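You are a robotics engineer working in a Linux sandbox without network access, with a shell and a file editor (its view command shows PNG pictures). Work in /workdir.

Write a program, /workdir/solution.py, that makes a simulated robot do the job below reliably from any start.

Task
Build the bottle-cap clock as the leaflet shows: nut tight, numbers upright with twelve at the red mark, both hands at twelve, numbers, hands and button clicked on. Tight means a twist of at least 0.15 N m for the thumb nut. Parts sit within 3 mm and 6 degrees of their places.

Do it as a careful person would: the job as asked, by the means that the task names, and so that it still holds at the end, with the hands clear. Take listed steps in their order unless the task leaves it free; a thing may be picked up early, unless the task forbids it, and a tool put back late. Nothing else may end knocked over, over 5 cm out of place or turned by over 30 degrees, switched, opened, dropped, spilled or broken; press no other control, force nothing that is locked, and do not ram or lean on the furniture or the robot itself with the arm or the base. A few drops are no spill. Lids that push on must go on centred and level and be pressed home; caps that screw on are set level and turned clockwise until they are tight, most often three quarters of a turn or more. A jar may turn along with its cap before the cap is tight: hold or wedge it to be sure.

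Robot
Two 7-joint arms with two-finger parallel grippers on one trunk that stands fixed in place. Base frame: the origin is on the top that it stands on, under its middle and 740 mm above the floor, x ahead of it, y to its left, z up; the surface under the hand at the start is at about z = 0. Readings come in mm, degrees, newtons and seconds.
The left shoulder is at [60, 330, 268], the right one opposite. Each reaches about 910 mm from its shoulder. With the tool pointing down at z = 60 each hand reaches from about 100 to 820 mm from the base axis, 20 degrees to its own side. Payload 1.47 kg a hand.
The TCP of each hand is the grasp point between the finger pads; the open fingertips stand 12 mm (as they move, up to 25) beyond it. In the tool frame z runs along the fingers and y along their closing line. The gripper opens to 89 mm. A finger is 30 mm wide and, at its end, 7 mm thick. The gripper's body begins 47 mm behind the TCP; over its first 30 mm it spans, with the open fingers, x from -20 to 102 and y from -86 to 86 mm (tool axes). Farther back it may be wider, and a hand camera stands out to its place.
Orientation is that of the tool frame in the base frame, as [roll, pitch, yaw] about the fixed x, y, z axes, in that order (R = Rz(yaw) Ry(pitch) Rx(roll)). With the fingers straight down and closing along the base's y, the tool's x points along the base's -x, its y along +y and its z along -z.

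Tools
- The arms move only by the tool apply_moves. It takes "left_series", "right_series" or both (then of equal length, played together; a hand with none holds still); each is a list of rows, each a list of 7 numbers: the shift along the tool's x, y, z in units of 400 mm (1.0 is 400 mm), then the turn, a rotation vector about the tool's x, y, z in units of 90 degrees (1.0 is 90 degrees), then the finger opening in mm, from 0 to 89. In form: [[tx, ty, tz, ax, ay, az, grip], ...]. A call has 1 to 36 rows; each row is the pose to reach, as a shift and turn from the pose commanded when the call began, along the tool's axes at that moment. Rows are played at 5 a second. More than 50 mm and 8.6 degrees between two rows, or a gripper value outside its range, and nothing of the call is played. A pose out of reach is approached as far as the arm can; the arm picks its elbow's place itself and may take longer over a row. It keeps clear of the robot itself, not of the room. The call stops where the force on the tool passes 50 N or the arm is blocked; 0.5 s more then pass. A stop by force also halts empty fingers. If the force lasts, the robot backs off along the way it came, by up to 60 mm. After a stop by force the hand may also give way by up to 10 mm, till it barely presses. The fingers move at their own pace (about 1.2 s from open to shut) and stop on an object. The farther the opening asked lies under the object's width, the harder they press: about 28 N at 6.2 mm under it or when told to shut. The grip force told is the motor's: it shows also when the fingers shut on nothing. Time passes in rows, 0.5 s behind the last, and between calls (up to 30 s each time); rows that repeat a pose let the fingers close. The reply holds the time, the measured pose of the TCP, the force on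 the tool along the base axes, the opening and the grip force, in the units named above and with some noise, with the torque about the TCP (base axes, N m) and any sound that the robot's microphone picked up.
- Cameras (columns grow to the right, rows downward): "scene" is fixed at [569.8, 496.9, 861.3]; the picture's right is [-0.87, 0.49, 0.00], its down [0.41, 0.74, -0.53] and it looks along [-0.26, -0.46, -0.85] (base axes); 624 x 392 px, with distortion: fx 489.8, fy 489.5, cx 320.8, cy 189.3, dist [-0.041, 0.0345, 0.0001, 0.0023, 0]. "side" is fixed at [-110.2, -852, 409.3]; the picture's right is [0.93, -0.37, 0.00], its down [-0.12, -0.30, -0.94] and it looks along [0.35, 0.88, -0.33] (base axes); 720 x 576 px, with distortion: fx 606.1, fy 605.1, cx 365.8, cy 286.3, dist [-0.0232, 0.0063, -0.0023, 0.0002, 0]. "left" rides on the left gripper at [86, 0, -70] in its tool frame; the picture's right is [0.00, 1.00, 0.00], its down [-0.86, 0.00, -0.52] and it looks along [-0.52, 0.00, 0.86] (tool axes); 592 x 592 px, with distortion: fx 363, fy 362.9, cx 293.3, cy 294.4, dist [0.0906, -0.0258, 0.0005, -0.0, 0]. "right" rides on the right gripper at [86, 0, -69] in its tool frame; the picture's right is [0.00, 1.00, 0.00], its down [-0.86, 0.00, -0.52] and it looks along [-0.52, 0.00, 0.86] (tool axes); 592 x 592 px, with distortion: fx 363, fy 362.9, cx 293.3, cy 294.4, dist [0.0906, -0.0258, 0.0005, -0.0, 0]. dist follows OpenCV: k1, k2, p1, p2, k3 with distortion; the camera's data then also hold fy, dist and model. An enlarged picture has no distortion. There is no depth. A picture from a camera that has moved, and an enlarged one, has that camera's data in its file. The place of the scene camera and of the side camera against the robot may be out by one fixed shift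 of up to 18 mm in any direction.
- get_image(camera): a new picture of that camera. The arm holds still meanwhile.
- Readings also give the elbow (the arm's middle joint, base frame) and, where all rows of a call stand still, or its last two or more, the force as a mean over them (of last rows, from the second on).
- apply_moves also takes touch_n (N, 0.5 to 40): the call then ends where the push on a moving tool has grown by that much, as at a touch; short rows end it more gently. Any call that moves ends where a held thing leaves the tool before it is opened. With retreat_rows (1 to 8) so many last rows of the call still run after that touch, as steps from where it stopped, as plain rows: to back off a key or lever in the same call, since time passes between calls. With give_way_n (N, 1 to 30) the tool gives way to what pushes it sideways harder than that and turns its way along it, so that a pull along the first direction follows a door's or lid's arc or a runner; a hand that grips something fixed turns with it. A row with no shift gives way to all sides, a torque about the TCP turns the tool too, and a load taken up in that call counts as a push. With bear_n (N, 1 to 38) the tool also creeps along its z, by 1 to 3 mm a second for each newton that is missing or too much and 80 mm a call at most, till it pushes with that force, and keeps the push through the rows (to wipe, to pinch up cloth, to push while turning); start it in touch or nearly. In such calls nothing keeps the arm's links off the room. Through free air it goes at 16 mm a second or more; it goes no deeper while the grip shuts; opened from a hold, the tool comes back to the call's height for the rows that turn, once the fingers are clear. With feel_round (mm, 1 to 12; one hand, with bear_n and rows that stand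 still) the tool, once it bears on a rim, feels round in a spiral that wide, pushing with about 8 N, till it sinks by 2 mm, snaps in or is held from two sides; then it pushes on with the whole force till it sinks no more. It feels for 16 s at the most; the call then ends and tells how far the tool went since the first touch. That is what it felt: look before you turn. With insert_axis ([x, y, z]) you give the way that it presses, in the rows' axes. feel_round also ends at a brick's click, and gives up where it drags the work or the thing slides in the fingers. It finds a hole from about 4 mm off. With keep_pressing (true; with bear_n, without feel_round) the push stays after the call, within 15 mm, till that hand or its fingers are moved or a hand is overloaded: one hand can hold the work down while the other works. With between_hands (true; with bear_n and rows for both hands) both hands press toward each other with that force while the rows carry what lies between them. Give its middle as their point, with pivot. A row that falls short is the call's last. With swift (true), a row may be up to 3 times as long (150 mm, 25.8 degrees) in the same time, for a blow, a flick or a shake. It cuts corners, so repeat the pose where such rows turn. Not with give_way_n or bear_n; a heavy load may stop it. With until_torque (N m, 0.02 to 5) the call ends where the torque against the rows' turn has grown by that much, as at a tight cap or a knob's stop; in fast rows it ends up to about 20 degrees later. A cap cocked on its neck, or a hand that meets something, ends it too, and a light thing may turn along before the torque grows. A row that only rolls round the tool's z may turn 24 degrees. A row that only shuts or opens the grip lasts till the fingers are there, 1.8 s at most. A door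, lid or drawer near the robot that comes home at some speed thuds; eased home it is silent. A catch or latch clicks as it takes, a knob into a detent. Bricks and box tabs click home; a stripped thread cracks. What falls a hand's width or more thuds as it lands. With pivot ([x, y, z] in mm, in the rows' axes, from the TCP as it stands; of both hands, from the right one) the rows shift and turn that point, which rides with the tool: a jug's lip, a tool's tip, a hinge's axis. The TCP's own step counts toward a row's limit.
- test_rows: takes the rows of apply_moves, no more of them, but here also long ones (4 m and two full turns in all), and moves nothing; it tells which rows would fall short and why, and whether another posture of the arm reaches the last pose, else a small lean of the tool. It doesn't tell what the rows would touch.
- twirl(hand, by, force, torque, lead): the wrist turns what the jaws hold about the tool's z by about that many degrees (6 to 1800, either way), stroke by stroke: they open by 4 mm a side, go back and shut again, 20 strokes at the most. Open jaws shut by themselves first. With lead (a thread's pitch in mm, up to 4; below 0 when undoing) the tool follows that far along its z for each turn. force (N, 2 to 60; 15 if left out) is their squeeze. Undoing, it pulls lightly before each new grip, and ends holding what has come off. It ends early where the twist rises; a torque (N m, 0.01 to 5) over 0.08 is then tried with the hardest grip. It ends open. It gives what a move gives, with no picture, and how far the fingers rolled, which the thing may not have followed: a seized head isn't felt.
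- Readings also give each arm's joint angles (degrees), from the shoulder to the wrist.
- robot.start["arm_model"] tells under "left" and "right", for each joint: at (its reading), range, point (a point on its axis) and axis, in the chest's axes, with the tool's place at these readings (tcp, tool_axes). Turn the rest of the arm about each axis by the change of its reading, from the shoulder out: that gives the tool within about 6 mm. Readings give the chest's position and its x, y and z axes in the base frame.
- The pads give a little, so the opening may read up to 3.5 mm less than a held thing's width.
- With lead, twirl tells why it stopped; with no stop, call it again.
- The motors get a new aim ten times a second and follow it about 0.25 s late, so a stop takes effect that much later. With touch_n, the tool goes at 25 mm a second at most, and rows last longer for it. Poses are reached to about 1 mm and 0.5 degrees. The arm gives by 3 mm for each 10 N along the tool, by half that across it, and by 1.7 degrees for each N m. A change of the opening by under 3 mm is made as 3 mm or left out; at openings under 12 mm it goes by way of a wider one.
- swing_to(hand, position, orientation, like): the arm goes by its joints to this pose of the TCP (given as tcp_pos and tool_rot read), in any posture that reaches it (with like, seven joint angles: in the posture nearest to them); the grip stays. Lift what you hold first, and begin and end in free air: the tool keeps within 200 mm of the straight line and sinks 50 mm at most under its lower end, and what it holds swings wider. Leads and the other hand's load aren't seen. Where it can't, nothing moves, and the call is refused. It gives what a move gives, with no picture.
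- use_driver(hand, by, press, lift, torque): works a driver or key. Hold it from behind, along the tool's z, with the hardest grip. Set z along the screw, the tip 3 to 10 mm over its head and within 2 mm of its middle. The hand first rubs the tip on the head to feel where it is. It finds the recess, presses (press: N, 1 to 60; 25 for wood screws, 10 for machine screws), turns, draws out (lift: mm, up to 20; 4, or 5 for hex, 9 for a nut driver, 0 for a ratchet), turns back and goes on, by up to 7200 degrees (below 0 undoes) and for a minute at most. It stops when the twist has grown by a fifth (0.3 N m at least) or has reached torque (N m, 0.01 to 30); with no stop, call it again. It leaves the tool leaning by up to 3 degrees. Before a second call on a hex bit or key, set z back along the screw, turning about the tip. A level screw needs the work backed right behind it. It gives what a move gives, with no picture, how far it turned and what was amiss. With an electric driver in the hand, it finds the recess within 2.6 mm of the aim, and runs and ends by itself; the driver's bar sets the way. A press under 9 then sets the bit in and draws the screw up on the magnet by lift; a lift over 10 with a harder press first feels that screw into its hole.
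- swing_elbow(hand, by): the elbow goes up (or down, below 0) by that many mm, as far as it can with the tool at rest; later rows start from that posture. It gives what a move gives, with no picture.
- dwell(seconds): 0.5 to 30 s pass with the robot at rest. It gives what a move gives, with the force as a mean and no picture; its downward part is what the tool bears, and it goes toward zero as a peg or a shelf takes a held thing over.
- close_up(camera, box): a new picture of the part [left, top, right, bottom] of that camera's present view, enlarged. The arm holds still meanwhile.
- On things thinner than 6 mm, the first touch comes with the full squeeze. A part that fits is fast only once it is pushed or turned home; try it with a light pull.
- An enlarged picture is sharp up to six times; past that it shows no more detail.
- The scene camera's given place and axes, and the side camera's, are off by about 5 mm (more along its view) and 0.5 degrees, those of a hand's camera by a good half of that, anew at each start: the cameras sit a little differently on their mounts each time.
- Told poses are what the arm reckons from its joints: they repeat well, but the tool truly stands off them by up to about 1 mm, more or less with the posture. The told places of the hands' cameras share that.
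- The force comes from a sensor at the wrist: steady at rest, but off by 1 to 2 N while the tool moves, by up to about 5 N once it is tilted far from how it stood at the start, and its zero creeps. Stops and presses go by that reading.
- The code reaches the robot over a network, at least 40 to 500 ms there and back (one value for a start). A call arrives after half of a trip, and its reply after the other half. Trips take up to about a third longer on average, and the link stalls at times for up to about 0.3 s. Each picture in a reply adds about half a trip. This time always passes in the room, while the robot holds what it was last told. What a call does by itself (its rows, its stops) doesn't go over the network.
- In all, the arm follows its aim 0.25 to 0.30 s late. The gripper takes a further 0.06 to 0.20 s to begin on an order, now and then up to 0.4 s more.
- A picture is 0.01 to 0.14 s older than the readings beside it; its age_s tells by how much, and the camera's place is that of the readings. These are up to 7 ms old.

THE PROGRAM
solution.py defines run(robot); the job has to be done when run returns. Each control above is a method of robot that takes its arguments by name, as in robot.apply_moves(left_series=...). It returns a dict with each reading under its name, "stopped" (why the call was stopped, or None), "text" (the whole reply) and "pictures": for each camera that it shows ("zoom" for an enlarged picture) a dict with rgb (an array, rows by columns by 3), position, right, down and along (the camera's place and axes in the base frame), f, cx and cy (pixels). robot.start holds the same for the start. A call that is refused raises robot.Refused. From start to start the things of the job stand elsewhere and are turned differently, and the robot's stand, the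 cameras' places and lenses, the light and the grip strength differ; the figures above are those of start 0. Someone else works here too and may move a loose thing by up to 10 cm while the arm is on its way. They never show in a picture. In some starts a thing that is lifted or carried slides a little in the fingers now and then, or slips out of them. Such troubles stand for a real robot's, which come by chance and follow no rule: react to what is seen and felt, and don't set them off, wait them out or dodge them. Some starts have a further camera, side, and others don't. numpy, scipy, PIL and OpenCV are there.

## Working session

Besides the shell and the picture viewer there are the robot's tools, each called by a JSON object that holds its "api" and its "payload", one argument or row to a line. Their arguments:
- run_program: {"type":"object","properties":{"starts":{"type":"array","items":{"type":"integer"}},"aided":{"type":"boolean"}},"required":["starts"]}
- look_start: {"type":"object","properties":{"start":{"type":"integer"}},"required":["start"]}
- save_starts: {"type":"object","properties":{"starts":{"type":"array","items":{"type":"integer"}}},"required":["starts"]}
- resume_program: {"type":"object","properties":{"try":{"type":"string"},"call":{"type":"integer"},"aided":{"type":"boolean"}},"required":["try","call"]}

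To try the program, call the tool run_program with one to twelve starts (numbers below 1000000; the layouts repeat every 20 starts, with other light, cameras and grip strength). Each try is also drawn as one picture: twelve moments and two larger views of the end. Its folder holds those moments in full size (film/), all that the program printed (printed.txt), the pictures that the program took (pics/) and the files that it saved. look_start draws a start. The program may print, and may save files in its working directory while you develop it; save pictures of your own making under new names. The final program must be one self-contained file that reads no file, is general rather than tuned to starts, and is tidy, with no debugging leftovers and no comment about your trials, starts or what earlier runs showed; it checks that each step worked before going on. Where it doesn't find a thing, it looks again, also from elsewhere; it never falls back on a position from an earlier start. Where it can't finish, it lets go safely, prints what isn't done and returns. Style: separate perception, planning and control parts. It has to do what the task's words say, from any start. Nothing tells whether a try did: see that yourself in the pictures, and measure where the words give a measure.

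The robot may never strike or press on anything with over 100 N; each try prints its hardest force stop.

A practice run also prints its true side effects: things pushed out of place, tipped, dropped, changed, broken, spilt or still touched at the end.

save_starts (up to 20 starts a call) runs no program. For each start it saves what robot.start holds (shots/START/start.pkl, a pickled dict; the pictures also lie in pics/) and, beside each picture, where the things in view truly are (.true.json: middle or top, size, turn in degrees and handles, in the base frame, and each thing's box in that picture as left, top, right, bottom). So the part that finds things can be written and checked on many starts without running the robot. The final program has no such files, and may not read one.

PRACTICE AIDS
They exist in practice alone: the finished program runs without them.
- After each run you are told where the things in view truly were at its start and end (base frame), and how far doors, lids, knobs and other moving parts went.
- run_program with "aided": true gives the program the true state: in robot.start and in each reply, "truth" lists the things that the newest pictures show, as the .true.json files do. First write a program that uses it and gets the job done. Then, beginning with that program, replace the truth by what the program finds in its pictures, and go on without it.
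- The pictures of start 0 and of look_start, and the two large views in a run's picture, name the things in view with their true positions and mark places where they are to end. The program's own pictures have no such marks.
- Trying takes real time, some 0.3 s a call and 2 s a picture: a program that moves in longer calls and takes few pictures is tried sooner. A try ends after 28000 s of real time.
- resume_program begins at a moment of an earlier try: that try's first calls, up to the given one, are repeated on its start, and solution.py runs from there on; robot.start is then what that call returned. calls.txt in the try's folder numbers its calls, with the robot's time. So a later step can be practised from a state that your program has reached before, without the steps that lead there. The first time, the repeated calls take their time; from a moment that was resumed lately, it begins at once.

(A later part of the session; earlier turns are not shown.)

```bash
cd /workdir && cut -c1-230 runs/056_start151/log.txt | head -120; sed -n 200,530p src/p4*
```

```text
    l #680 1519.2 [135.4, 610.3, 330.1, 74.8, 0.2] w 88.7 F [-0.1, -0.2, -0.2]
    r #680 1519.2 [407.6, 144.5, 76.3, -28.6, 0.4] w 23.1 F [1.0, -0.4, 2.1]
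 > let_go
    r #681 1520.7 [407.6, 144.5, 76.4, -28.6, 0.4] w 23.1 F [1.0, -0.4, 2.0]
    r #682 1522.1 [407.6, 144.5, 76.3, -28.6, 0.4] w 27.2 F [0.9, -0.5, 2.0]
    r #684 1524.5 [407.1, 144.4, 126.9, -28.6, 0.4] w 27.2 F [1.2, -0.6, 2.0]
    r #686 1528.3 [313.8, 16.9, 259.8, -28.7, 0.1] w 27.2 F [1.0, -0.5, 1.8]
    r #687 1531.2 [296.3, -7.1, 280.0, 53.5, 0.1] w 27.2 F [1.1, -0.5, 2.1]
    r #688 1532.6 [296.4, -7.1, 279.8, 54.0, 0.1] w 27.2 F [1.1, -0.5, 2.0]
STEP 17 cap 11 after call 688 real 590
 > search cap 11
 > read_caps
    r #690 1537.8 [201.3, -151.5, 234.9, 130.1, 0.1] w 88.7 F [1.0, -0.5, 2.0]
    view 1 r #691
  tray [230.93, -185.22, 0.0, 5.5, 0.0] {}
    r #693 1557.6 [253.2, -208.0, 235.7, -27.4, 0.2] w 88.7 F [0.9, -0.5, 1.8]
    r #694 1560.0 [258.9, -218.8, 235.3, -49.9, 0.3] w 88.7 F [0.9, -0.3, 1.8]
    view 2 r #695
  tray [230.0, -168.6, 0.0, 5.45, 0.0] {}
    r #697 1575.8 [394.1, 124.8, 290.3, 53.6, 0.3] w 88.7 F [1.1, -0.7, 1.5]
    view 3 r #698
    view 4 r #699
    view 5 r #700
    view 6 r #701
    view 7 r #702
 > locate cap 11 [375.11, 165.92, 48.0]
    r #704 1585.2 [365.6, 172.0, 138.6, -32.6, 0.2] w 88.7 F [1.2, -0.5, 1.9]
    view 8 r #705
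    r #707 1590.3 [369.4, 156.1, 138.8, 57.4, 0.2] w 88.7 F [1.1, -0.6, 2.0]
    view 9 r #708
    r #710 1595.5 [385.0, 159.5, 138.6, 147.6, 0.3] w 88.7 F [1.0, -0.6, 1.9]
    view 10 r #711
  near cap 11 [8, 9, 10] [371.1, 163.32, 39.62, 84.67, 23.53] shown 1.0 cpu 4.34
 > put_aside cap 11 [371.1, 163.32, 39.62]
    cannot play [209.8, 300.05, 66.03, 166.6, 150.0] right hand would fall short: row 9: the arm would meet the other arm; short by 9.0 mm and 1.0 degrees; another posture of the arm reaches the last pose)
    cannot play [209.8, 300.05, 66.03, 166.6, 150.0] right hand would fall short: row 9: the arm would meet the other arm; short by 6.0 mm and 1.0 degrees; another posture of the arm reaches the last pose)
    cannot play [209.8, 300.05, 66.03, 166.6, 150.0] right hand would fall short: row 10: the arm would meet the other arm; short by 24.0 mm and 3.0 degrees; another posture of the arm reaches the last pose)
    cannot play [209.8, 300.05, 66.03, 166.6, 150.0] right hand would fall short: row 11: the arm would meet the other arm; short by 42.0 mm and 4.0 degrees; another posture of the arm reaches the last pose)
    cannot play [209.8, 300.05, 66.03, 166.6, 150.0] right hand would fall short: row 11: the arm would meet the other arm; short by 42.0 mm and 4.0 degrees; another posture of the arm reaches the last pose)
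  plan cap 11 R grasp [360.2, 158.1, 67.0, 176.9, 16.3] to [209.8, 300.0, 31.0, 166.6, 30.0] part [210.0, 300.0, 1.14, 76.6, 0.0] room 8.0 hold [-15.13, -0.0, 25.79] cpu 32.95
 > take cap 11
    r #720 1634.2 [360.0, 150.2, 101.1, 176.8, 16.2] w 39.3 F [0.9, -0.6, 1.7]
    view 11 r #721
  refine cap 11 v [11] [370.89, 163.37, 40.06, 84.68, 23.6] d [0.13, 0.05, 0.47, -0.03, -0.1, -0.02] shown 1.0
    r #722 1636.5 [359.8, 155.1, 78.9, 176.8, 16.2] w 39.3 F [1.0, -0.7, 1.9]
    r #723 1639.3 [359.5, 158.5, 67.6, 176.9, 16.2] w 39.3 F [0.9, -0.7, 1.9]
    r #724 1641.7 [360.1, 158.5, 67.6, 176.8, 16.2] w 30.4 F [0.9, -0.7, 2.0]
    r #726 1643.7 [359.7, 155.4, 81.1, 176.8, 16.2] w 30.4 F [0.8, -0.7, 1.8]
    r #728 1648.0 [209.4, 300.3, 51.3, 166.5, 29.7] w 30.4 F [1.0, -0.6, 1.9]
 > check_load
    view 12 r #729
  SLID cap 11 v 12 [210.0, 300.04, 21.19, 80.72, 1.28] tool d [0.12, -0.8, 0.05, 1.06, -0.29, -4.22] shown 1.0
 > set_down
    r #730 1651.3 [209.6, 300.4, 31.5, 162.0, 29.9] w 30.4 F [0.8, -0.5, 2.0]
    r #731 1652.9 [209.7, 300.5, 31.3, 161.7, 30.0] w 35.2 F [1.0, -0.6, 2.2]
    r #732 1654.7 [209.5, 301.4, 66.2, 161.7, 30.0] w 35.5 F [1.0, -0.5, 2.0]
 > locate cap 11 [210.0, 300.0, 3.35]
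    r #734 1659.5 [160.6, 88.1, 260.6, 162.0, 0.2] w 35.5 F [1.5, -0.8, 1.9]
    r #735 1663.2 [135.1, -610.1, 329.6, -74.9, 0.1] w 35.5 F [0.9, -0.7, 1.7]
    r #736 1664.7 [135.5, -610.0, 329.6, -74.8, 0.1] w 35.5 F [1.0, -0.6, 1.7]
    l #738 1671.2 [213.9, 288.4, 93.7, -71.5, 15.0] w 88.7 F [-0.2, 0.2, -0.5]
    view 13 l #739
    l #741 1675.7 [221.9, 297.4, 93.8, -11.3, 14.9] w 88.7 F [-0.2, 0.0, -0.3]
    view 14 l #742
    l #744 1680.3 [218.0, 309.0, 93.5, 48.6, 14.9] w 88.7 F [-0.3, 0.1, -0.6]
    view 15 l #745
  near cap 11 [13, 14, 15] [210.6, 299.27, 0.24, 77.47, 0.13] shown 1.0 cpu 3.28
  refine cap 11 v [13, 14, 15] [210.62, 299.27, 0.24, 77.46, 0.0] d [0.01, -0.01, 0.0, 0.0, 0.0, -0.01] shown 1.0
    l #747 1689.8 [327.9, 294.2, 260.2, 48.7, 0.2] w 88.7 F [0.0, 0.2, -0.4]
    l #748 1691.8 [134.6, 610.8, 329.8, 74.6, 0.0] w 88.7 F [0.0, 0.0, -0.5]
    l #749 1693.3 [135.1, 610.6, 329.8, 74.8, 0.0] w 88.7 F [-0.1, 0.0, -0.3]
  plan cap 11 R grasp [206.8, 305.3, 28.0, 122.5, 10.0] to [421.4, 146.2, 65.7, 45.0, 10.3] part [416.4, 141.2, 37.94, -0.05, 0.28] room 8.0 hold [-11.89, -0.0, 26.06] cpu 2.37
 > take cap 11
    r #753 1704.1 [529.0, -329.7, 199.6, 22.2, 5.1] w 39.6 F [1.0, -0.6, 1.6]
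    r #754 1712.3 [209.1, 303.7, 63.0, 122.1, 9.8] w 39.3 F [1.0, -0.7, 1.7]
    r #755 1713.7 [208.4, 304.7, 63.6, 122.0, 9.9] w 39.6 F [1.1, -0.6, 1.7]
    view 16 r #756
  refine cap 11 v [16] [210.31, 299.92, 0.38, 77.6, 0.0] d [0.57, 0.44, 0.13, 0.0, 0.0, 0.14] shown 1.0
    r #757 1715.9 [208.2, 304.8, 40.8, 122.5, 10.2] w 39.3 F [1.0, -0.4, 1.9]
    r #758 1718.7 [206.8, 306.4, 28.5, 122.5, 10.2] w 39.6 F [1.1, -0.4, 1.8]
    r #759 1721.3 [206.7, 306.3, 28.3, 122.6, 9.7] w 29.9 F [1.0, -0.6, 2.0]
    r #761 1723.2 [206.7, 306.6, 39.9, 122.6, 9.7] w 29.9 F [1.1, -0.4, 1.7]
 > insert cap 11
    cannot play [421.85, 145.96, 79.02, 44.87, 169.54] right hand would fall short: row 1: the arm would meet the other arm; short by 59.0 mm and 0.0 degrees; another posture of the arm reaches the last pose)
    cannot play [421.85, 145.96, 79.02, 44.87, 169.54] right hand would fall short: row 1: the arm would meet the other arm; short by 59.0 mm and 0.0 degrees; another posture of the arm reaches the last pose)
    cannot play [421.85, 145.96, 79.02, 44.87, 169.54] right hand would fall short: row 1: the arm would meet the other arm; short by 59.0 mm and 0.0 degrees; another posture of the arm reaches the last pose)
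    cannot play [421.85, 145.96, 79.02, 44.87, 169.54] right hand would fall short: row 1: the arm would meet the other arm; short by 59.0 mm and 0.0 degrees; another posture of the arm reaches the last pose)
    cannot play [421.85, 145.96, 79.02, 44.87, 169.54] right hand would fall short: row 1: the arm would meet the other arm; short by 59.0 mm and 0.0 degrees; another posture of the arm reaches the last pose)
    cannot play [421.85, 145.96, 79.02, 44.87, 169.54] right hand would fall short: row 1: the arm would meet the other arm; short by 59.0 mm and 0.0 degrees; another posture of the arm reaches the last pose)
    cannot play [421.85, 145.96, 79.02, 44.87, 169.54] right hand would fall short: row 1: the arm would meet the other arm; short by 59.0 mm and 0.0 degrees; another posture of the arm reaches the last pose)
    cannot play [421.85, 145.96, 79.02, 44.87, 169.54] right hand would fall short: row 1: the arm would meet the other arm; short by 59.0 mm and 0.0 degrees; another posture of the arm reaches the last pose)
    cannot play [421.85, 145.96, 79.02, 44.87, 169.54] right hand would fall short: row 1: the arm would meet the other arm; short by 59.0 mm and 0.0 degrees; another posture of the arm reaches the last pose)
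    cannot play [421.85, 145.96, 79.02, 44.87, 169.54] right hand would fall short: row 1: the arm would meet the other arm; short by 59.0 mm and 0.0 degrees; another posture of the arm reaches the last pose)
    cannot play [421.85, 145.96, 79.02, 44.87, 169.54] right hand would fall short: row 1: the arm would meet the other arm; short by 59.0 mm and 0.0 degrees; another posture of the arm reaches the last pose)
    cannot play [421.85, 145.96, 79.02, 44.87, 169.54] right hand would fall short: row 1: the arm would meet the other arm; short by 59.0 mm and 0.0 degrees; another posture of the arm reaches the last pose)
PRINT Setback: the right arm found no clear way.
 > let_go
    r #774 1731.2 [206.7, 306.5, 39.9, 122.6, 9.7] w 29.9 F [1.0, -0.4, 1.7]
    cannot play [206.53, 306.39, 100.0, 122.6, 170.3] right hand would fall short: row 1: the arm would meet the other arm; short by 12.0 mm and 0.0 degrees; no clear posture reaches the last pose from here
    r #777 1734.4 [222.0, 306.0, 100.2, 122.5, 9.5] w 29.9 F [1.1, -0.6, 1.7]
    cannot play [206.8, 306.4, 63.5, 122.5, 169.8] right hand would fall short: row 2: the arm would meet the other arm; short by 11.0 mm and 0.0 degrees; no clear posture reaches the last pose from here
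    cannot play [206.34, 326.79, 63.22, 122.5, 170.5] right hand would fall short: row 2: the arm would meet the other arm; short by 27.0 mm and 0.0 degrees; no clear posture reaches the last pose from here
    cannot play [206.34, 406.79, 63.22, 122.5, 170.5] right hand would fall short: row 2: the arm would meet the other arm; short by 19.0 mm and 0.0 degrees; no clear posture reaches the last pose from here
    cannot play [206.34, 486.79, 63.22, 122.5, 170.5] right hand would fall short: row 4: the arm would meet the other arm; short by 11.0 mm and 0.0 degrees; no clear posture reaches the last pose from here)
PRINT Setback: the right arm finds no place for the cap 11.
 > let_go
    r #782 1738.3 [221.9, 306.0, 100.0, 122.5, 9.5] w 29.9 F [1.1, -0.6, 1.7]
    cannot play [221.93, 306.02, 120.0, 122.5, 170.5] right hand would fall short: row 2: the arm would meet the other arm; short by 11.0 mm and 0.0 degrees; no clear posture reaches the last pose from here
    r #785 1740.7 [236.7, 306.0, 120.7, 122.5, 9.5] w 29.9 F [1.0, -0.4, 1.9]
    cannot play [206.8, 306.4, 63.5, 122.5, 169.8] right hand would fall short: row 3: the arm would meet the other arm; short by 8.0 mm and 0.0 degrees; no clear posture reaches the last pose from here
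    cannot play [206.34, 326.79, 63.22, 122.5, 170.5] right hand would fall short: row 3: the arm would meet the other arm; short by 11.0 mm and 0.0 degrees; no clear posture reaches the last pose from here
    cannot play [206.34, 406.79, 63.22, 122.5, 170.5] right hand would fall short: row 3: the arm would meet the other arm; short by 13.0 mm and 0.0 degrees; no clear posture reaches the last pose from here
    cannot play [206.34, 486.79, 63.22, 122.5, 170.5] right hand would fall short: row 5: the arm would meet the other arm; short by 17.0 mm and 0.0 degrees; no clear posture reaches the last pose from here)
PRINT Setback: the right arm finds no place for the cap 11.
 > let_go
    r #790 1744.7 [236.7, 305.9, 120.5, 122.5, 9.5] w 29.9 F [1.0, -0.4, 1.8]
    r #792 1746.8 [236.6, 306.3, 141.0, 122.5, 9.6] w 29.9 F [1.1, -0.5, 1.7]
    cannot play [206.8, 306.4, 63.5, 122.5, 169.8] right hand would fall short: row 3: the arm would meet the other arm; short by 13.0 mm and 0.0 degrees; no clear posture reaches the last pose from here
    cannot play [206.37, 326.75, 63.21, 122.5, 170.4] right hand would fall short: row 3: the arm would meet the other arm; short by 15.0 mm and 0.0 degrees; no clear posture reaches the last pose from here
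    cannot play [206.37, 406.75, 63.21, 122.5, 170.4] right hand would fall short: row 3: the arm would meet the other arm; short by 16.0 mm and 0.0 degrees; no clear posture reaches the last pose from here
            step = self.moved(shift(z=-depth)).clearance(obstacles, 40) - margin
            if step < 1:
                break
            depth += step
        return depth

    def free_run(self, obstacles, way, margin, most):
        """How far, up to most, the points can move along a way and still keep a margin; below 0 if they lack it now."""
        runs = np.arange(0, most + 3.5, 3)
        return next((run for run in runs if self.moved(frame(run * way)).clearance(obstacles, 2) < margin), runs[-1]) - 3


@functools.lru_cache(maxsize=None)
def finger_cloud(opening, room=0):
    """The fingers at an opening, and opened by room from there."""
    clouds = [Cloud.around(finger_solids(width, fingertip(opening)), 2.5, 0) for width in {opening, opening + room}]
    cloud = functools.reduce(Cloud.__add__, clouds)
    behind = fingertip(opening) - cloud.points[:, 2]
    keep = (behind < 12) | (np.arange(len(behind)) % 5 == 0)
    return Cloud(cloud.points[keep], np.interp(behind[keep], (12, 30), (0, 4)))


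@functools.lru_cache(maxsize=None)
def body_cloud(opening):
    return Cloud.around(body_solids(opening), 12, 8)


def hand_cloud(opening):
    return finger_cloud(opening) + body_cloud(opening)


@functools.lru_cache(maxsize=None)
def part_cloud(part):
    return Cloud.around(part.shape.solids, max(2.0, np.ptp(part.corners) / 25), 0)


def arm_fits(chain, tool, opening, obstacles):
    """Whether the arm can hold the tool there with its body, wrist and forearm clear."""
    obstacles = [*obstacles, *chain.neighbour]
    if body_cloud(round(opening)).moved(tool).clearance(obstacles) < 0:
        return False
    angles = chain.solve(tool)
    if angles is None:
        return False
    points = chain.forward(angles)[1]
    forearm = Cloud(np.linspace(points[3], points[5], 8), np.full(8, 62.0))
    return forearm.clearance([solid for solid in obstacles if solid.distance(chain.foot + UP) > 0]) >= 0


def tool_fits(chain, tool, opening, obstacles):
    return (finger_cloud(round(opening)).moved(tool).clearance(obstacles) > 8
            and arm_fits(chain, tool, opening, obstacles))


def parking_pose(chain, bench):
    """High up and swung out to the arm's own side; on the left, only as far as the wall beyond the table allows."""
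    aside = np.clip(bench.ends[1] - 40 - chain.foot[1], 0, 280) if chain.foot[1] > 0 else -280
    return chain.from_polar((math.degrees(math.asin(aside / 290)), 290, 330, 0, 0, 0))


def overhead_pose(arm, eye):
    """The tool pose at which the camera looks straight down from the eye, with the fingers on its far side."""
    for spin in sorted(range(-180, 180, 10), key=abs):
        tool = frame(eye, axes_from(-UP, heading(90 + spin))) @ inverse(arm.mount)
        if arm.chain.solve(tool) is not None:
            return tool
    raise Trouble(f"the {arm.side} camera cannot look down from {eye}")


def vantages(arm, point, height, wanted_roll, visited, obstacles):
    """Yields tool poses near a roll, each unlike the others, that show the point from a side not yet visited."""
    chain, (ahead, _, behind) = arm.chain, place_of(arm.mount)
    azimuth, stands, offered = bearing(point - chain.foot), [], []

    def sight(tool):
        return unit(place_of(tool @ arm.mount) - point)

    for roll, lean, slant in itertools.product(range(-150, 151, 15), (0, -15, 15, -30, 30), (25, 10, 35)):
        tool = (pointing_down(point, azimuth + roll, lean)
                @ shift(x=(height - behind) * math.tan(math.radians(slant)) - ahead, z=-height))
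        alike = sum(max(0, 0.5 - length(sight(tool) - sight(other))) for other in visited)
        stands.append((abs(roll - wanted_roll) / 60 + abs(slant - 25) / 30 + strain(chain, tool) + 8 * alike, tool))
    for _, tool in sorted(stands, key=lambda stand: stand[0])[:200]:
        if all(wrists_apart(tool, other) for other in offered) and tool_fits(chain, tool, arm.opening, obstacles):
            offered.append(tool)
            yield tool


def wrists_apart(tool, other):
    return length(carry(tool, (0, 0, -250)) - carry(other, (0, 0, -250))) > 35


def routes(chain, start, angles, goal, cloud, obstacles, low=False):
    """Clear ways between two tool poses, the low ones first: up, round the arm's foot and down.

    If low is asked for, the first way follows the tops of what it passes over.
    """
    obstacles = [*obstacles, *chain.neighbour]
    first, last = chain.polar(start, angles), chain.polar(goal, chain.solve(goal))
    change = np.abs(last - first)
    count = max(1, math.ceil(max(change[0] * max(first[1], last[1]) / 1400, change[1] / 25, *(change[3:] / 8))))
    wanted = min(10, *(cloud.moved(pose).clearance(obstacles) - 1 for pose in (start, goal)))
    line, top = np.linspace(first, last, 2 * count + 1), max(first[2], last[2])
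    heights = [np.minimum(line[:, 2] + 80, top), line[:, 2]] + [top + rise for rise in (0, 20, 45, 80, 130, 200)]
    bulges = (0, 0), (0, -60), (0, 60), (15, 0), (-15, 0), (30, -30), (-30, -30)
    for height, bulge in itertools.product(heights[0 if change[2] > 20 else 2:], bulges):
        way = line.copy()
        way[:, 2] = height
        way[:, :2] += np.outer(np.sin(np.linspace(0, math.pi, len(way))), bulge)
        poses = [chain.from_polar(values) for values in way]
        if all(cloud.moved(pose).clearance(obstacles) >= wanted for pose in poses):
            if low:
                dips = np.array([cloud.moved(pose).room_below(obstacles, HEADROOM) for pose in poses])
                dips = ndimage.minimum_filter1d(dips, 5)
                dips[[0, -1]] = np.minimum(dips, way[:, 2] - line[:, 2])[[0, -1]]
                yield [shift(z=-dip) @ pose for dip, pose in zip(dips[::2], poses[::2])] + [goal]
                low = False
            yield poses[::2] + [goal]


@dataclass
class Plan:
    """How to move a part: the grip, the tool's pose on the part, where that is to end, and the room to open."""
    chain: Chain
    grip: Grip
    grasp: np.ndarray
    target: np.ndarray
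    room: float


def grasp_on(grip, hold, lean, aside=0.0, depth=0.0):
    """The tool's pose on a part; the middle of the band lies aside on the pads and depth behind their tips."""
    return (hold @ shift(z=np.mean(grip.band)) @ turn(x=180) @ turn(y=lean)
            @ shift(x=-aside, z=depth - fingertip(grip.width)))


@functools.lru_cache(maxsize=None)
def seatings(grip, lean):
    """Places for a part on the pads as (cost, aside, depth), those that hold it best first."""
    if grip.by_corners:
        return [(0.0, -math.copysign(PAD_HALF_WIDTH, lean), 3.0)] if 15 < abs(lean) < 35 else []
    line = np.linspace((0, 0, grip.band[0]), (0, 0, grip.band[1]), 12)
    options = []
    for aside, depth in itertools.product((0, -5, 5, -9, 9, -11.5, 11.5, -14, 14), np.arange(-1, 8, 0.5)):
        x, _, z = carry(inverse(grasp_on(grip, np.eye(4), lean, aside, depth)), line).T
        inside = np.minimum(PAD_HALF_WIDTH - np.abs(x), fingertip(grip.width) - z)
        held = np.clip(inside / 2.5, 0, 1).mean()
        if held > 0.35:
            options.append((2 * (1 - held) + 0.03 * abs(aside) + 0.02 * depth, aside, depth))
    return sorted(options)


def fixed_targets(part, seat):
    """The poses in which a part is let go in its seat."""
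    poses = [shift(z=SEATS[part].drop) @ seat @ spin for spin in turns(part.period)]
    return lambda chain, grasp: [(0, pose, 0) for pose in poses]


def resting_targets(part, spots, tilt, leeway, most_drop):
    """Poses in which a part can be let go over one of the spots, within leeway of a tilt."""
    corners, middle, body = part.corners, part.middle, body_cloud(round(part.width + GRASP_ROOM))

    def targets(chain, grasp):
        options = []
        for lean in range(-70, 71, 5):
            pose = pointing_down((0, 0, 0), 0, lean) @ inverse(grasp)
            if abs(tilt_of(pose) - tilt) <= leeway:
                pose = shift(*-carry(pose, middle)[:2], -carry(pose, corners)[:, 2].min()) @ pose
                drop = max(0, 2 - body.moved(pose @ grasp).clearance(()))
                if drop <= most_drop:
                    options.append((abs(tilt_of(pose) - tilt) / 8 + drop / 3, lean, shift(z=drop) @ pose, most_drop - drop))
        options.sort(key=lambda option: option[0] + lean_strain(abs(option[1])))
        return [(cost + 0.2 * rank, frame(spot) @ turn(z=bearing(spot - chain.foot) + roll) @ pose, slack)
                for cost, _, pose, slack in options[:5] for rank, spot in enumerate(spots) for roll in (0, 90, -90, 150)]

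    return targets


def ways_to_rest(part, tilt):
    """How a part at this tilt may be set down, as (tilt, leeway, most drop), the best way first.

    What can't be set upright in one go is laid on its side, and what lies in
    a corner is at least brought into the open.
    """
    ways = [(0, part.topple, 3)]
    if tilt > 105 and not part.number:
        ways.append((90, 12, 14))
    if tilt > 60:
        ways += [(0, part.topple, 40), (0, part.topple, 72), (90 if tilt < 135 and not part.number else 180, 30, 3)]
    return ways


def plan_moves(chains, part, source, targets, obstacles, most_effort):
    """Yields plans for taking a part from its source to one of the targets, the best first.

    targets(chain, grasp) lists (cost, pose of the part, how much higher it may be let go).
    The first chain is preferred. Candidates are only checked in full at the head of the queue.
    """
    queue, order, checked = [], itertools.count(), 0
    spaces = {grip: Space(part, grip, obstacles) for grip in part.grips}
    holds = [(grip, hold) for grip in part.grips for hold in grip.holds]
    for chain, (grip, hold), lean in itertools.product(chains, holds, range(-180, 180, 10)):
        effort = strain(chain, source @ grasp_on(grip, hold, lean)) + 0.7 * (chain is not chains[0])
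        if effort < most_effort:
            queue.append((effort + grip.cost + hindrance(part, hold), next(order), (chain, grip, hold, lean, None)))
    heapq.heapify(queue)
    while queue:
        cost, _, entry = heapq.heappop(queue)
        if isinstance(entry, Plan):
            if has_route(entry, part, source, obstacles):
                yield entry
            elif checked > MOST_CHECKS:
                return
            checked += 50
            continue
        chain, grip, hold, lean, target = entry
        grasp, space, raised = grasp_on(grip, hold, lean), spaces[grip], shift(z=grip.graze) @ source
        if target is None:
            options = targets(chain, grasp)
            if options and space.best_seating(chain, hold, lean, raised):
                for extra, *target in options:
                    extra += strain(chain, target[0] @ grasp)
                    heapq.heappush(queue, (cost + extra, next(order), (chain, grip, hold, lean, target)))
        elif checked < MOST_CHECKS:
            checked += 1
            best = space.best_seating(chain, hold, lean, raised, *target)
            if best:
                heapq.heappush(queue, (cost + best[0] - 1.0, next(order), best[1]))


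def has_route(plan, part, source, obstacles):
    start, goal = (shift(z=height) @ pose @ plan.grasp for height, pose in ((LIFT, source), (HOVER, plan.target)))
    cloud = hand_cloud(round(plan.grip.width)) + part_cloud(part).moved(inverse(plan.grasp))
    return any(routes(plan.chain, start, plan.chain.solve(start), goal, cloud, obstacles))


def plan_drags(chains, part, pose, obstacles):
    """Yields ways to draw a part along with the shut fingers on its top, as (chain, tool, shift), the best first."""
    body = carry(pose, part.shape.solids[0].corners)
    top = np.r_[body[:, :2].mean(axis=0), body[:, 2].max() - 1]
    near = [solid for solid in obstacles if solid.distance(top) < 150]
    sliding, drags = part_cloud(part).moved(shift(z=1.5) @ pose), []
    walls = [solid for solid in near if solid.high[2] > sliding.points[:, 2].min()]
    margin = min(sliding.clearance(near), 0) - 1
    for angle in range(0, 360, 15):
        way = heading(angle)
        free = sliding.free_run(near, way, margin, 60)
        for spin, back, lean in itertools.product((0, 90, 180, 270), (0, part.width / 3), (0, 30)):
            tool = pointing_down(top - back * way, angle + spin, lean) @ shift(15 * bool(lean), 0, -fingertip(0))
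            run = finger_cloud(0).moved(tool).free_run(near, way, 0.7, free) if free > 8 else 0
            room = min([40, *(solid.distance(body.mean(axis=0) + run * way) for solid in walls)])
            drags += [(strain(chain, tool) + (back - run - room) / 8, chain, tool, run * way) for chain in chains if run > 8]
    for _, chain, tool, way in sorted(drags, key=lambda drag: drag[0]):
        if all(arm_fits(chain, frame(step) @ tool, 0, obstacles) for step in (HOVER * UP, 0 * way, way)):
            yield chain, tool, way


class Space:
    """The room that the obstacles leave to a hand that holds a part; answers are kept."""

    def __init__(self, part, grip, obstacles):
        self.part, self.grip, self.obstacles = part, grip, obstacles
        self.width, self.answers = round(grip.width), {}
        self.tips = np.array([(x, y * self.width / 2, fingertip(self.width)) for x in (-16, 16) for y in (-1, 1)])
        self.body = np.vstack([solid.corners for solid in body_solids(self.width + GRASP_ROOM)])

    def recall(self, question, pose, decimals, work_out):
        key = question, (np.round(pose[:3] * (20, 20, 20, 1), decimals) + 0.0).tobytes()
        if key not in self.answers:
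            self.answers[key] = work_out()
        return self.answers[key]

    def admits(self, chain, tool):
        """Whether the arm fits in there and on its way up from there."""
        return self.recall(chain, tool, 0, lambda: all(
            arm_fits(chain, shift(z=z) @ tool, self.width + GRASP_ROOM, self.obstacles) for z in (0, HOVER + 15)))

    def spare(self, tool, room):
        """How far the fingers stay from everything, shut or opened by room."""
        near = self.recall(None, frame(place_of(tool) / 20), 0, lambda: [
            solid for solid in self.obstacles if solid.distance(place_of(tool)) < 130])
        return self.recall(room, tool, 1, lambda: finger_cloud(self.width, room).moved(tool).clearance(near, 1.5))

    def shortfall(self, tool):
        """By how much the hand has to be raised to keep clear of the table."""
        return max(0.0, *(margin - carry(tool, points)[:, 2].min() for points, margin in ((self.tips, 1), (self.body, 9))))

    def best_seating(self, chain, hold, lean, source, target=None, slack=0.0):
        """The plan with the firmest grasp that is clear at the source and at the target, with its cost; or None."""
        grip, best, ends = self.grip, None, [source] + [target] * (target is not None)
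        if not all(self.admits(chain, pose @ grasp_on(grip, hold, lean)) for pose in ends):
            return None
        middle = carry(hold, (0, 0, np.mean(grip.band)))
        own = [solid for solid in self.part.shape.solids if 0 < solid.distance(middle) < 60]
        for cost, aside, depth in seatings(grip, lean):
            if best and (cost >= best[0] or target is None):
                break
            grasp = grasp_on(grip, hold, lean, aside, depth)
            rise = self.shortfall(ends[-1] @ grasp)
            if rise > slack or self.shortfall(source @ grasp) > 0 or (best and cost + rise / 3 >= best[0]):
                continue
            poses = [*ends[:-1], shift(z=rise + 0.5 * bool(rise)) @ ends[-1]]
            spare = min(self.spare(pose @ grasp, RELEASE_ROOM) for pose in poses)
            fingers = carry(grasp, finger_cloud(self.width, RELEASE_ROOM).points)
            if spare < 0.7 or any(solid.distance(fingers).min() < 0.7 for solid in own):
                continue
            if all(self.admits(chain, pose @ grasp) for pose in poses):
                for extra, room in ((0, GRASP_ROOM), (0.5, RELEASE_ROOM)):
                    least = min(spare, self.spare(source @ grasp, room))
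                    total = cost + extra + rise / 3 + 0.8 * (1.5 - least)
                    if least >= 0.7 and (best is None or total < best[0]):
                        best = total, Plan(chain, grip, grasp, poses[-1], room)
        return best


def strain(chain, tool):
    """A cost for tool poses that lean, roll far, or lie near the ends of the arm's reach or near the other arm."""
    offset = place_of(tool) - chain.foot
    roll = abs(wrap(yaw_of(tool) - bearing(offset)))
    radius = length(offset[:2])
    lean = math.degrees(math.acos(min(1.0, max(-1.0, -tool[2, 2]))))
    from_other = length((place_of(tool) - 200 * tool[:3, 2] - chain.foot * (1, -1, 0))[:2])
    return (lean_strain(lean) + 0.3 * (roll / 180) ** 2 + max(radius - 620, 250 - radius, 0) / 150
            + max(260 - from_other, 0) / 40)


def lean_strain(lean):
    return lean / 15 + (max(lean - 40, 0) / 20) ** 2


def hindrance(part, hold):
```

```bash
cd /workdir && awk '/^STEP 1 /,/^STEP 2 /' runs/055_start157/log.txt | cut -c1-200 | grep -v "view " | uniq | head -130
```

```text
STEP 1 movement after call 18 real 24
 > search movement
 > locate movement [80.11, 156.69, 4.0]
    r #19 44.2 [135.2, -610.3, 329.6, -74.9, 0.2] w 88.8 F [-0.4, 0.3, -0.1]
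    r #20 45.5 [135.4, -610.2, 329.7, -75.0, 0.2] w 88.8 F [-0.2, 0.3, 0.1]
    l #22 50.5 [383.0, 67.4, 230.0, -39.2, 0.1] w 88.8 F [-0.3, -0.1, 0.0]
    l #25 56.0 [352.9, 99.1, 116.1, -159.1, 0.2] w 88.8 F [-0.2, 0.1, -0.1]
    l #28 60.2 [345.6, 103.5, 115.7, -84.1, 0.2] w 88.8 F [0.1, -0.3, -0.1]
    l #31 64.8 [339.4, 95.3, 115.6, 5.9, 0.2] w 88.8 F [0.0, 0.1, -0.2]
    l #34 69.0 [344.9, 89.5, 115.1, 80.6, 0.2] w 88.8 F [-0.2, 0.2, -0.1]
  lens [-0.34, -0.6, -5.26, 0.01, 0.07, 0.31] [-0.07, -0.02]
  agree cradle [6, 7, 8, 9, 10] [344.49, 99.95, 0.0, 0.07, 0.09] 0.85
    l #37 75.7 [123.1, 149.7, 118.5, -8.2, 0.2] w 88.8 F [0.1, 0.0, 0.1]
    l #40 81.1 [96.2, 117.0, 119.0, -68.4, 0.2] w 88.8 F [0.0, 0.0, -0.2]
    l #43 89.2 [40.1, 141.4, 119.0, -158.3, 0.1] w 88.8 F [0.1, 0.4, 0.0]
  near movement [11, 12, 13] None shown False cpu 6.79
    l #46 103.9 [174.1, 43.6, 289.5, -35.9, 0.1] w 88.8 F [0.1, -0.1, 0.2]
 > locate movement [10.39, 93.64, 4.0]
    l #49 108.2 [78.1, 116.7, 103.5, 18.3, 14.9] w 88.8 F [-0.2, -0.1, 0.5]
    l #52 114.6 [-50.2, 148.8, 101.1, -41.6, 15.1] w 88.8 F [0.2, 0.3, 0.0]
    l #55 122.7 [-59.3, 108.6, 103.9, 168.2, 14.9] w 88.8 F [-0.1, 0.0, -0.6]
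  near movement [15, 16, 17] [14.25, 90.75, 0.3, 60.68, 0.33] shown 0.83 cpu 6.7
  refine movement v [15, 16, 17] [14.21, 90.79, 0.35, 60.61, 0.0] d [0.01, 0.05, 0.06, 0.0, 0.0, -0.07] shown 0.82
  plan movement NONE cpu 0.73
 > put_aside movement [179.34, 95.36, 6.18]
    cannot play [201.14, 492.36, 82.09, 138.56, 140.0] left hand would fall short: row 2: the arm would meet the robot's body; short by 17.0 mm and 8.0 degrees; another posture of the arm reaches the 
    cannot play [201.14, 492.36, 82.09, 138.56, 140.0] left hand would fall short: row 2: the arm would meet the robot's body; short by 12.0 mm and 5.0 degrees; another posture of the arm reaches the 
    cannot play [201.14, 492.36, 82.09, 138.56, 140.0] left hand would fall short: row 2: the arm would meet the robot's body; short by 18.0 mm and 8.0 degrees; another posture of the arm reaches the 
    cannot play [201.14, 492.36, 82.09, 138.56, 140.0] left hand would fall short: row 2: the arm would meet the robot's body; short by 28.0 mm and 11.0 degrees; another posture of the arm reaches the
    cannot play [201.14, 492.36, 82.09, 138.56, 140.0] left hand would fall short: row 2: the arm would meet the robot's body; short by 6.0 mm and 3.0 degrees; another posture of the arm reaches the l
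    cannot play [201.14, 492.36, 82.09, 138.56, 140.0] left hand would fall short: row 2: the arm would meet the robot's body; short by 39.0 mm and 15.0 degrees; another posture of the arm reaches the
    cannot play [201.31, 507.67, 85.29, 48.56, 145.0] left hand would fall short: row 2: the arm would meet the robot's body; short by 13.0 mm and 4.0 degrees; another posture of the arm reaches the l
    cannot play [201.31, 507.67, 85.29, 48.56, 145.0] left hand would fall short: row 2: the arm would meet the robot's body; short by 11.0 mm and 3.0 degrees; another posture of the arm reaches the l
    cannot play [201.31, 507.67, 85.29, 48.56, 145.0] left hand would fall short: row 2: the arm would meet the robot's body; short by 13.0 mm and 4.0 degrees; another posture of the arm reaches the l
    cannot play [201.31, 507.67, 85.29, 48.56, 145.0] left hand would fall short: row 2: the arm would meet the robot's body; short by 25.0 mm and 8.0 degrees; another posture of the arm reaches the l
    cannot play [201.31, 507.67, 85.29, 48.56, 145.0] left hand would fall short: row 3: the arm would meet the robot's body; short by 36.0 mm and 13.0 degrees; another posture of the arm reaches the 
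    cannot play [201.31, 507.67, 85.29, 48.56, 145.0] left hand would fall short: row 2: the arm would meet the robot's body; short by 37.0 mm and 11.0 degrees; another posture of the arm reaches the 
    cannot play [198.95, 303.83, 82.09, 78.66, 140.0] left hand would fall short: row 3: the arm would meet the robot's body; short by 16.0 mm and 10.0 degrees; no clear posture reaches the last pose 
    cannot play [281.4, 527.93, 88.1, 39.54, 150.0] left hand would fall short: row 2: the arm would meet the robot's body; short by 6.0 mm and 2.0 degrees; another posture of the arm reaches the last
    cannot play [281.4, 527.93, 88.1, 39.54, 150.0] left hand would fall short: row 2: the arm would meet the robot's body; short by 5.0 mm and 2.0 degrees; another posture of the arm reaches the last
    cannot play [281.4, 527.93, 88.1, 39.54, 150.0] left hand would fall short: row 2: the arm would meet the robot's body; short by 7.0 mm and 2.0 degrees; another posture of the arm reaches the last
    cannot play [281.4, 527.93, 88.1, 39.54, 150.0] left hand would fall short: row 2: the arm would meet the robot's body; short by 18.0 mm and 5.0 degrees; another posture of the arm reaches the las
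    cannot play [281.4, 527.93, 88.1, 39.54, 150.0] left hand would fall short: row 3: the arm would meet the robot's body; short by 26.0 mm and 10.0 degrees; another posture of the arm reaches the la
    cannot play [281.4, 527.93, 88.1, 39.54, 150.0] left hand would fall short: row 2: the arm would meet the robot's body; short by 28.0 mm and 8.0 degrees; another posture of the arm reaches the las
    cannot play [203.51, 490.26, 88.1, 138.56, 150.0] left hand would fall short: row 2: the arm would meet the robot's body; short by 17.0 mm and 8.0 degrees; another posture of the arm reaches the l
    cannot play [203.51, 490.26, 88.1, 138.56, 150.0] left hand would fall short: row 2: the arm would meet the robot's body; short by 12.0 mm and 6.0 degrees; another posture of the arm reaches the l
    cannot play [203.51, 490.26, 88.1, 138.56, 150.0] left hand would fall short: row 2: the arm would meet the robot's body; short by 20.0 mm and 8.0 degrees; another posture of the arm reaches the l
    cannot play [203.51, 490.26, 88.1, 138.56, 150.0] left hand would fall short: row 2: the arm would meet the robot's body; short by 30.0 mm and 12.0 degrees; another posture of the arm reaches the 
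    cannot play [203.51, 490.26, 88.1, 138.56, 150.0] left hand would fall short: row 2: the arm would meet the robot's body; short by 7.0 mm and 4.0 degrees; another posture of the arm reaches the la
    cannot play [203.51, 490.26, 88.1, 138.56, 150.0] left hand would fall short: row 2: the arm would meet the robot's body; short by 41.0 mm and 15.0 degrees; another posture of the arm reaches the 
    cannot play [199.23, 505.31, 90.51, 48.56, 155.0] left hand would fall short: row 2: the arm would meet the robot's body; short by 13.0 mm and 4.0 degrees; another posture of the arm reaches the l
    cannot play [199.23, 505.31, 90.51, 48.56, 155.0] left hand would fall short: row 2: the arm would meet the robot's body; short by 11.0 mm and 3.0 degrees; another posture of the arm reaches the l
    cannot play [199.23, 505.31, 90.51, 48.56, 155.0] left hand would fall short: row 2: the arm would meet the robot's body; short by 14.0 mm and 4.0 degrees; another posture of the arm reaches the l
    cannot play [199.23, 505.31, 90.51, 48.56, 155.0] left hand would fall short: row 2: the arm would meet the robot's body; short by 25.0 mm and 8.0 degrees; another posture of the arm reaches the l
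    cannot play [199.23, 505.31, 90.51, 48.56, 155.0] left hand would fall short: row 3: the arm would meet the robot's body; short by 36.0 mm and 13.0 degrees; another posture of the arm reaches the 
    cannot play [199.23, 505.31, 90.51, 48.56, 155.0] left hand would fall short: row 2: the arm would meet the robot's body; short by 37.0 mm and 11.0 degrees; another posture of the arm reaches the 
    cannot play [215.31, 510.77, 90.51, -41.44, 155.0] left hand would fall short: row 2: the arm would meet the robot's body; short by 7.0 mm and 2.0 degrees; another posture of the arm reaches the l
    cannot play [215.31, 510.77, 90.51, -41.44, 155.0] left hand would fall short: row 2: the arm would meet the robot's body; short by 3.0 mm and 1.0 degrees; another posture of the arm reaches the l
    cannot play [215.31, 510.77, 90.51, -41.44, 155.0] left hand would fall short: row 2: the arm would meet the robot's body; short by 8.0 mm and 2.0 degrees; another posture of the arm reaches the l
    cannot play [215.31, 510.77, 90.51, -41.44, 155.0] left hand would fall short: row 2: the arm would meet the robot's body; short by 20.0 mm and 4.0 degrees; another posture of the arm reaches the 
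    cannot play [215.31, 510.77, 90.51, -41.44, 155.0] left hand would fall short: row 3: the arm would meet the robot's body; short by 27.0 mm and 5.0 degrees; another posture of the arm reaches the 
    cannot play [215.31, 510.77, 90.51, -41.44, 155.0] left hand would fall short: row 2: the arm would meet the robot's body; short by 32.0 mm and 7.0 degrees; another posture of the arm reaches the 
    cannot play [219.3, 285.36, 88.15, -101.34, 150.0] left hand would fall short: row 3: the arm would meet the robot's body; short by 4.0 mm and 1.0 degrees; another posture of the arm reaches the l
  plan movement L grasp [0.5, 98.5, 46.6, 150.6, 40.0] to [219.3, 285.4, 53.1, -101.3, 30.0] part [220.78, 292.7, 4.83, 168.66, 10.0] room 8.0 hold [17.68, -0.0, 45.59] cpu 13.15
 > take movement
    l #105 160.2 [0.6, 98.6, 81.8, 150.7, 39.9] w 15.6 F [-0.6, 0.9, -0.4]
  refine movement v [18] [14.57, 90.48, -0.02, 60.71, 0.0] d [-0.09, -0.47, -0.38, 0.0, 0.0, 0.11] shown 0.82
    l #107 162.0 [1.0, 98.2, 66.0, 150.7, 40.0] w 15.6 F [-0.5, 0.9, -0.5]
    l #108 164.2 [1.2, 97.8, 46.4, 150.7, 40.0] w 15.6 F [-0.6, 0.8, -0.4]
    l #109 166.1 [1.3, 97.9, 46.4, 150.7, 40.0] w 7.5 F [-0.6, 0.7, -0.4]
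    l #111 168.3 [2.7, 127.9, 60.7, 150.6, 40.0] w 7.5 F [-0.6, 0.7, -1.1]
    l #113 174.4 [219.7, 285.2, 73.3, -101.3, 30.1] w 7.5 F [0.2, -1.0, -1.4]
 > check_load
  held movement v 19 [220.26, 292.14, 24.73, 168.52, 10.5] tool d [-0.02, 0.56, 0.32, -0.2, 0.6, 0.28] shown 0.9
 > set_down
    l #115 177.4 [220.3, 285.2, 53.1, -101.3, 30.7] w 7.5 F [-0.1, -0.7, -1.3]
    l #116 179.1 [220.2, 285.2, 53.1, -101.3, 30.6] w 12.3 F [-0.1, -0.8, -0.8]
    l #117 180.7 [220.1, 285.4, 88.3, -101.3, 30.6] w 12.3 F [0.1, -0.8, -1.0]
 > locate movement [210.0, 300.0, 33.39]
    l #119 183.5 [201.2, 257.5, 147.7, -101.2, 0.2] w 60.1 F [-0.1, 0.3, -0.1]
    l #122 189.6 [252.6, 291.8, 148.0, -11.6, 0.1] w 60.1 F [-0.4, -0.2, -0.1]
    l #125 195.8 [218.7, 341.6, 148.0, 78.5, 0.2] w 60.1 F [-0.2, -0.3, -0.1]
  near movement [20, 21, 22] [222.16, 297.99, 0.51, 168.4, 0.17] shown 0.83 cpu 9.15
  refine movement v [20, 21, 22] [222.16, 298.05, 0.43, 168.42, 0.0] d [0.0, -0.06, -0.09, 0.0, 0.0, 0.02] shown 0.83
    l #128 209.9 [329.2, 350.1, 260.0, 78.5, 0.2] w 60.1 F [-0.2, -0.2, -0.1]
    l #129 212.8 [135.6, 610.2, 329.5, 75.0, 0.2] w 60.1 F [-0.4, -0.2, -0.3]
    l #130 214.1 [135.8, 610.1, 329.5, 75.0, 0.1] w 60.1 F [-0.5, -0.1, -0.2]
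    cannot play [221.16, 293.15, 63.54, 78.42, 180.0] right hand would fall short: row 25: the arm would meet the other arm; short by 23.0 mm and 2.0 degrees; no clear posture reaches the last pose fr
    cannot play [216.6, 299.19, 65.82, 168.42, 170.0] right hand would fall short: row 25: the arm would meet the robot's body; short by 4.0 mm and 1.0 degrees; no clear posture reaches the last pose 
    r #138 226.4 [518.9, -232.1, 328.8, 11.7, 0.3] w 88.8 F [-0.3, -0.2, -0.8]
    r #139 231.6 [368.9, 138.5, 230.7, 56.4, 0.3] w 88.8 F [-0.1, -0.1, -0.4]
    r #142 237.4 [340.0, 106.3, 115.3, -63.2, 0.1] w 88.8 F [-0.2, 0.0, -0.4]
    r #145 241.5 [336.5, 98.7, 116.0, 11.7, 0.3] w 88.8 F [0.0, -0.1, -0.8]
    r #148 246.0 [345.7, 93.3, 116.4, 101.6, 0.1] w 88.8 F [0.2, 0.1, -0.5]
    r #151 250.2 [351.2, 99.8, 115.7, 176.5, 0.3] w 88.8 F [0.2, 0.2, -0.6]
  lens [0.19, 0.29, 4.79, 0.25, 0.03, -0.11] [0.03, -0.07]
  agree cradle [23, 24, 25, 26, 27] [344.54, 99.52, 0.0, 0.18, 0.12] 0.83
  plan movement R grasp [217.9, 298.9, 32.8, 168.4, 20.0] to [348.8, 99.9, 44.4, 0.0, 20.0] part [344.48, 99.94, 12.0, 0.07, 0.09] room 8.0 hold [-15.18, -0.0, 28.97] cpu 5.62
 > take movement
    cannot play [217.9, 298.92, 67.84, 168.42, 160.0] right hand would fall short: row 10: the arm would meet the other arm; short by 28.0 mm and 2.0 degrees; another posture of the arm reaches the la
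    cannot play [217.9, 298.92, 67.84, 168.42, 160.0] right hand would fall short: row 10: the arm would meet the other arm; short by 20.0 mm and 1.0 degrees; another posture of the arm reaches the la
    cannot play [217.9, 298.92, 67.84, 168.42, 160.0] right hand would fall short: row 10: the arm would meet the other arm; short by 23.0 mm and 2.0 degrees; another posture of the arm reaches the la
    cannot play [217.9, 298.92, 67.84, 168.42, 160.0] right hand would fall short: row 11: the arm would meet the other arm; short by 46.0 mm and 2.0 degrees; another posture of the arm reaches the la
    cannot play [217.9, 298.92, 67.84, 168.42, 160.0] right hand would fall short: row 11: the arm would meet the other arm; short by 46.0 mm and 3.0 degrees; another posture of the arm reaches the la
    r #159 257.6 [217.1, 298.9, 68.1, 168.5, 19.9] w 64.0 F [-0.2, -0.2, -0.5]
  refine movement v [28] [222.24, 297.63, -0.11, 168.62, 0.0] d [-0.16, 0.39, -0.53, 0.0, 0.0, 0.2] shown 0.92
    r #161 259.3 [216.8, 298.5, 52.9, 168.5, 19.9] w 64.0 F [0.1, -0.2, -0.6]
    r #162 261.5 [217.2, 298.9, 33.0, 168.6, 19.9] w 64.0 F [-0.1, -0.2, -0.5]
    r #163 263.8 [217.5, 299.0, 33.5, 168.5, 19.9] w 56.0 F [-0.1, 0.0, -0.3]
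    r #165 265.5 [217.1, 298.5, 47.2, 168.5, 20.0] w 56.0 F [-0.1, -0.3, -1.1]
 > insert movement
    cannot play [349.67, 99.22, 64.07, 0.13, 160.02] right hand would fall short: row 1: the arm would meet the other arm; short by 18.0 mm and 0.0 degrees; another posture of the arm reaches the last
PRINT Setback: the right arm found no clear way.
 > let_go
    r #178 271.1 [217.1, 298.4, 47.1, 168.5, 19.9] w 56.0 F [0.0, -0.2, -1.0]
    cannot play [217.07, 298.23, 100.0, 168.5, 160.1] right hand would fall short: row 4: the arm would meet the other arm; short by 7.0 mm and 0.0 degrees; no clear posture reaches the last pose from
    cannot play [232.07, 298.23, 100.0, 168.5, 160.1] right hand would fall short: row 4: the arm would meet the other arm; short by 5.0 mm and 0.0 degrees; no clear posture reaches the last pose from
    cannot play [227.67, 308.84, 100.0, 168.5, 160.1] right hand would fall short: row 4: the arm would meet the other arm; short by 6.0 mm and 0.0 degrees; no clear posture reaches the last pose from
    cannot play [227.67, 287.62, 100.0, 168.5, 160.1] right hand would fall short: row 4: the arm would meet the other arm; short by 6.0 mm and 0.0 degrees; no clear posture reaches the last pose from
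    cannot play [217.07, 313.23, 100.0, 168.5, 160.1] right hand would fall short: row 4: the arm would meet the other arm; short by 8.0 mm and 0.0 degrees; no clear posture reaches the last pose from
    cannot play [217.07, 283.23, 100.0, 168.5, 160.1] right hand would fall short: row 4: the arm would meet the other arm; short by 8.0 mm and 0.0 degrees; no clear posture reaches the last pose from
    r #186 275.1 [257.4, 298.5, 100.0, 168.6, 19.9] w 56.0 F [-0.2, -0.3, -1.2]
    cannot play [217.2, 298.9, 68.0, 168.6, 160.1] right hand would fall short: row 2: the arm would meet the other arm; short by 5.0 mm and 0.0 degrees; another posture of the arm reaches the last po
    cannot play [217.2, 298.9, 68.0, 168.6, 160.1] right hand would fall short: row 3: the arm would meet the other arm; short by 45.0 mm and 0.0 degrees; another posture of the arm reaches the last p
    cannot play [217.2, 298.9, 68.0, 168.6, 160.1] right hand would fall short: row 2: the arm is stretched; short by 4.0 mm and 0.0 degrees; another posture of the arm reaches the last pose)
    cannot play [217.2, 298.9, 68.0, 168.6, 160.1] right hand would fall short: row 3: the arm would meet the other arm; short by 25.0 mm and 2.0 degrees; another posture of the arm reaches the last p
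    cannot play [217.2, 298.9, 68.0, 168.6, 160.1] right hand would fall short: row 3: the arm would meet the other arm; short by 26.0 mm and 2.0 degrees; another posture of the arm reaches the last p
    cannot play [204.95, 301.22, 68.15, 168.6, 160.1] right hand would fall short: row 3: the arm would meet the other arm; short by 15.0 mm and 0.0 degrees; another posture of the arm reaches the las
    cannot play [204.95, 301.22, 68.15, 168.6, 160.1] right hand would fall short: row 3: the arm would meet the other arm; short by 20.0 mm and 0.0 degrees; another posture of the arm reaches the las
    cannot play [204.95, 301.22, 68.15, 168.6, 160.1] right hand would fall short: row 4: the arm would meet the other arm; short by 49.0 mm and 0.0 degrees; another posture of the arm reaches the las
```

```bash
cd /workdir && sed -n 1,60p src/p4*; sed -n 528,540p src/p4*
```

```text
# ---------------------------------------------------------------------------
# Planning: what an arm reaches, what is in the way, and how to take a part
# ---------------------------------------------------------------------------

GRASP_ROOM, RELEASE_ROOM = 8.0, 4.0
LIFT, HOVER, HEADROOM = 14.0, 35.0, 15.0
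WALL_GAP = 70.0  # A wall may stand this close beyond the table's left end.
MOST_CHECKS = 1500


class Chain:
    """The joints of one arm, as the robot describes them, and the solids of the other arm when that is parked."""

    def __init__(self, start, side):
        model = start["arm_model"][side]
        chest = frame(start["chest position"], np.array(start["chest axes"]).T)
        self.rest, self.limits = np.array(model["at"]), np.array(model["range"])
        self.points = carry(chest, model["point"])
        self.axes = unit(np.array(model["axis"]) @ chest[:3, :3].T)
        self.tool = chest @ frame(model["tcp"], Rotation.from_matrix(np.array(model["tool_axes"]).T).as_matrix())
        self.foot = self.points[0] * (1, 1, 0)
        self.roll_sense = -np.sign(self.axes[6] @ self.tool[:3, 2])
        self.neighbour = []

    def forward(self, angles):
        """The tool's pose, and a point on each joint's axis with that axis."""
        swings = Rotation.from_rotvec(self.axes * (angles - self.rest)[:, None], degrees=True).as_matrix()
        pose, points, axes = np.eye(4), [], []
        for point, axis, swing in zip(self.points, self.axes, swings):
            points.append(carry(pose, point))
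            axes.append(pose[:3, :3] @ axis)
            pose = pose @ frame(point - swing @ point, swing)
        return pose @ self.tool, np.array(points), np.array(axes)

    def solve(self, tool):
        """Joint angles for a tool pose, with the elbow up and room to spare; None out of reach."""
        azimuth, *_, roll = self.polar(tool)
        angles = np.array([azimuth * self.axes[0, 2], 0, 0, 110, 0, 70, self.roll_sense * roll])
        spare = np.array([5, 5, 5, 3, 5, 5, 10])
        for _ in range(30):
            pose, points, axes = self.forward(angles)
            miss = np.r_[(place_of(tool) - place_of(pose)) / 300, np.radians(six_of(tool @ inverse(pose))[3:])]
            if length(miss) < 1e-3:
                return angles
            slopes = np.vstack([np.cross(axes, place_of(pose) - points).T / 300, axes.T])
            slopes[:, 2] = 0
            step = slopes.T @ np.linalg.solve(slopes @ slopes.T + 1e-4 * np.eye(6), miss)
            angles = angles + np.degrees(step) * min(1, 0.5 / np.abs(step).max())
            angles = np.clip(angles, self.limits[:, 0] + spare, self.limits[:, 1] - spare)
        return None

    def solids(self, tool):
        """The room that the arm takes up at a tool pose."""
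        points = self.forward(self.solve(tool))[1]
        ball = unit(np.array([way for way in itertools.product((-1.0, 0.0, 1.0), repeat=3) if any(way)]))
        joints = [points[1] + 85 * ball, points[3] + 85 * ball, points[5] + 95 * ball, place_of(tool) + 115 * ball]
        return [Solid(np.vstack(ends)) for ends in zip(joints, joints[1:])]



def hindrance(part, hold):
    """A cost for holds in which the camera sees little of a hand's blade."""
    return 0.3 * abs(hold[1, 0]) if part in HANDS else 0
```

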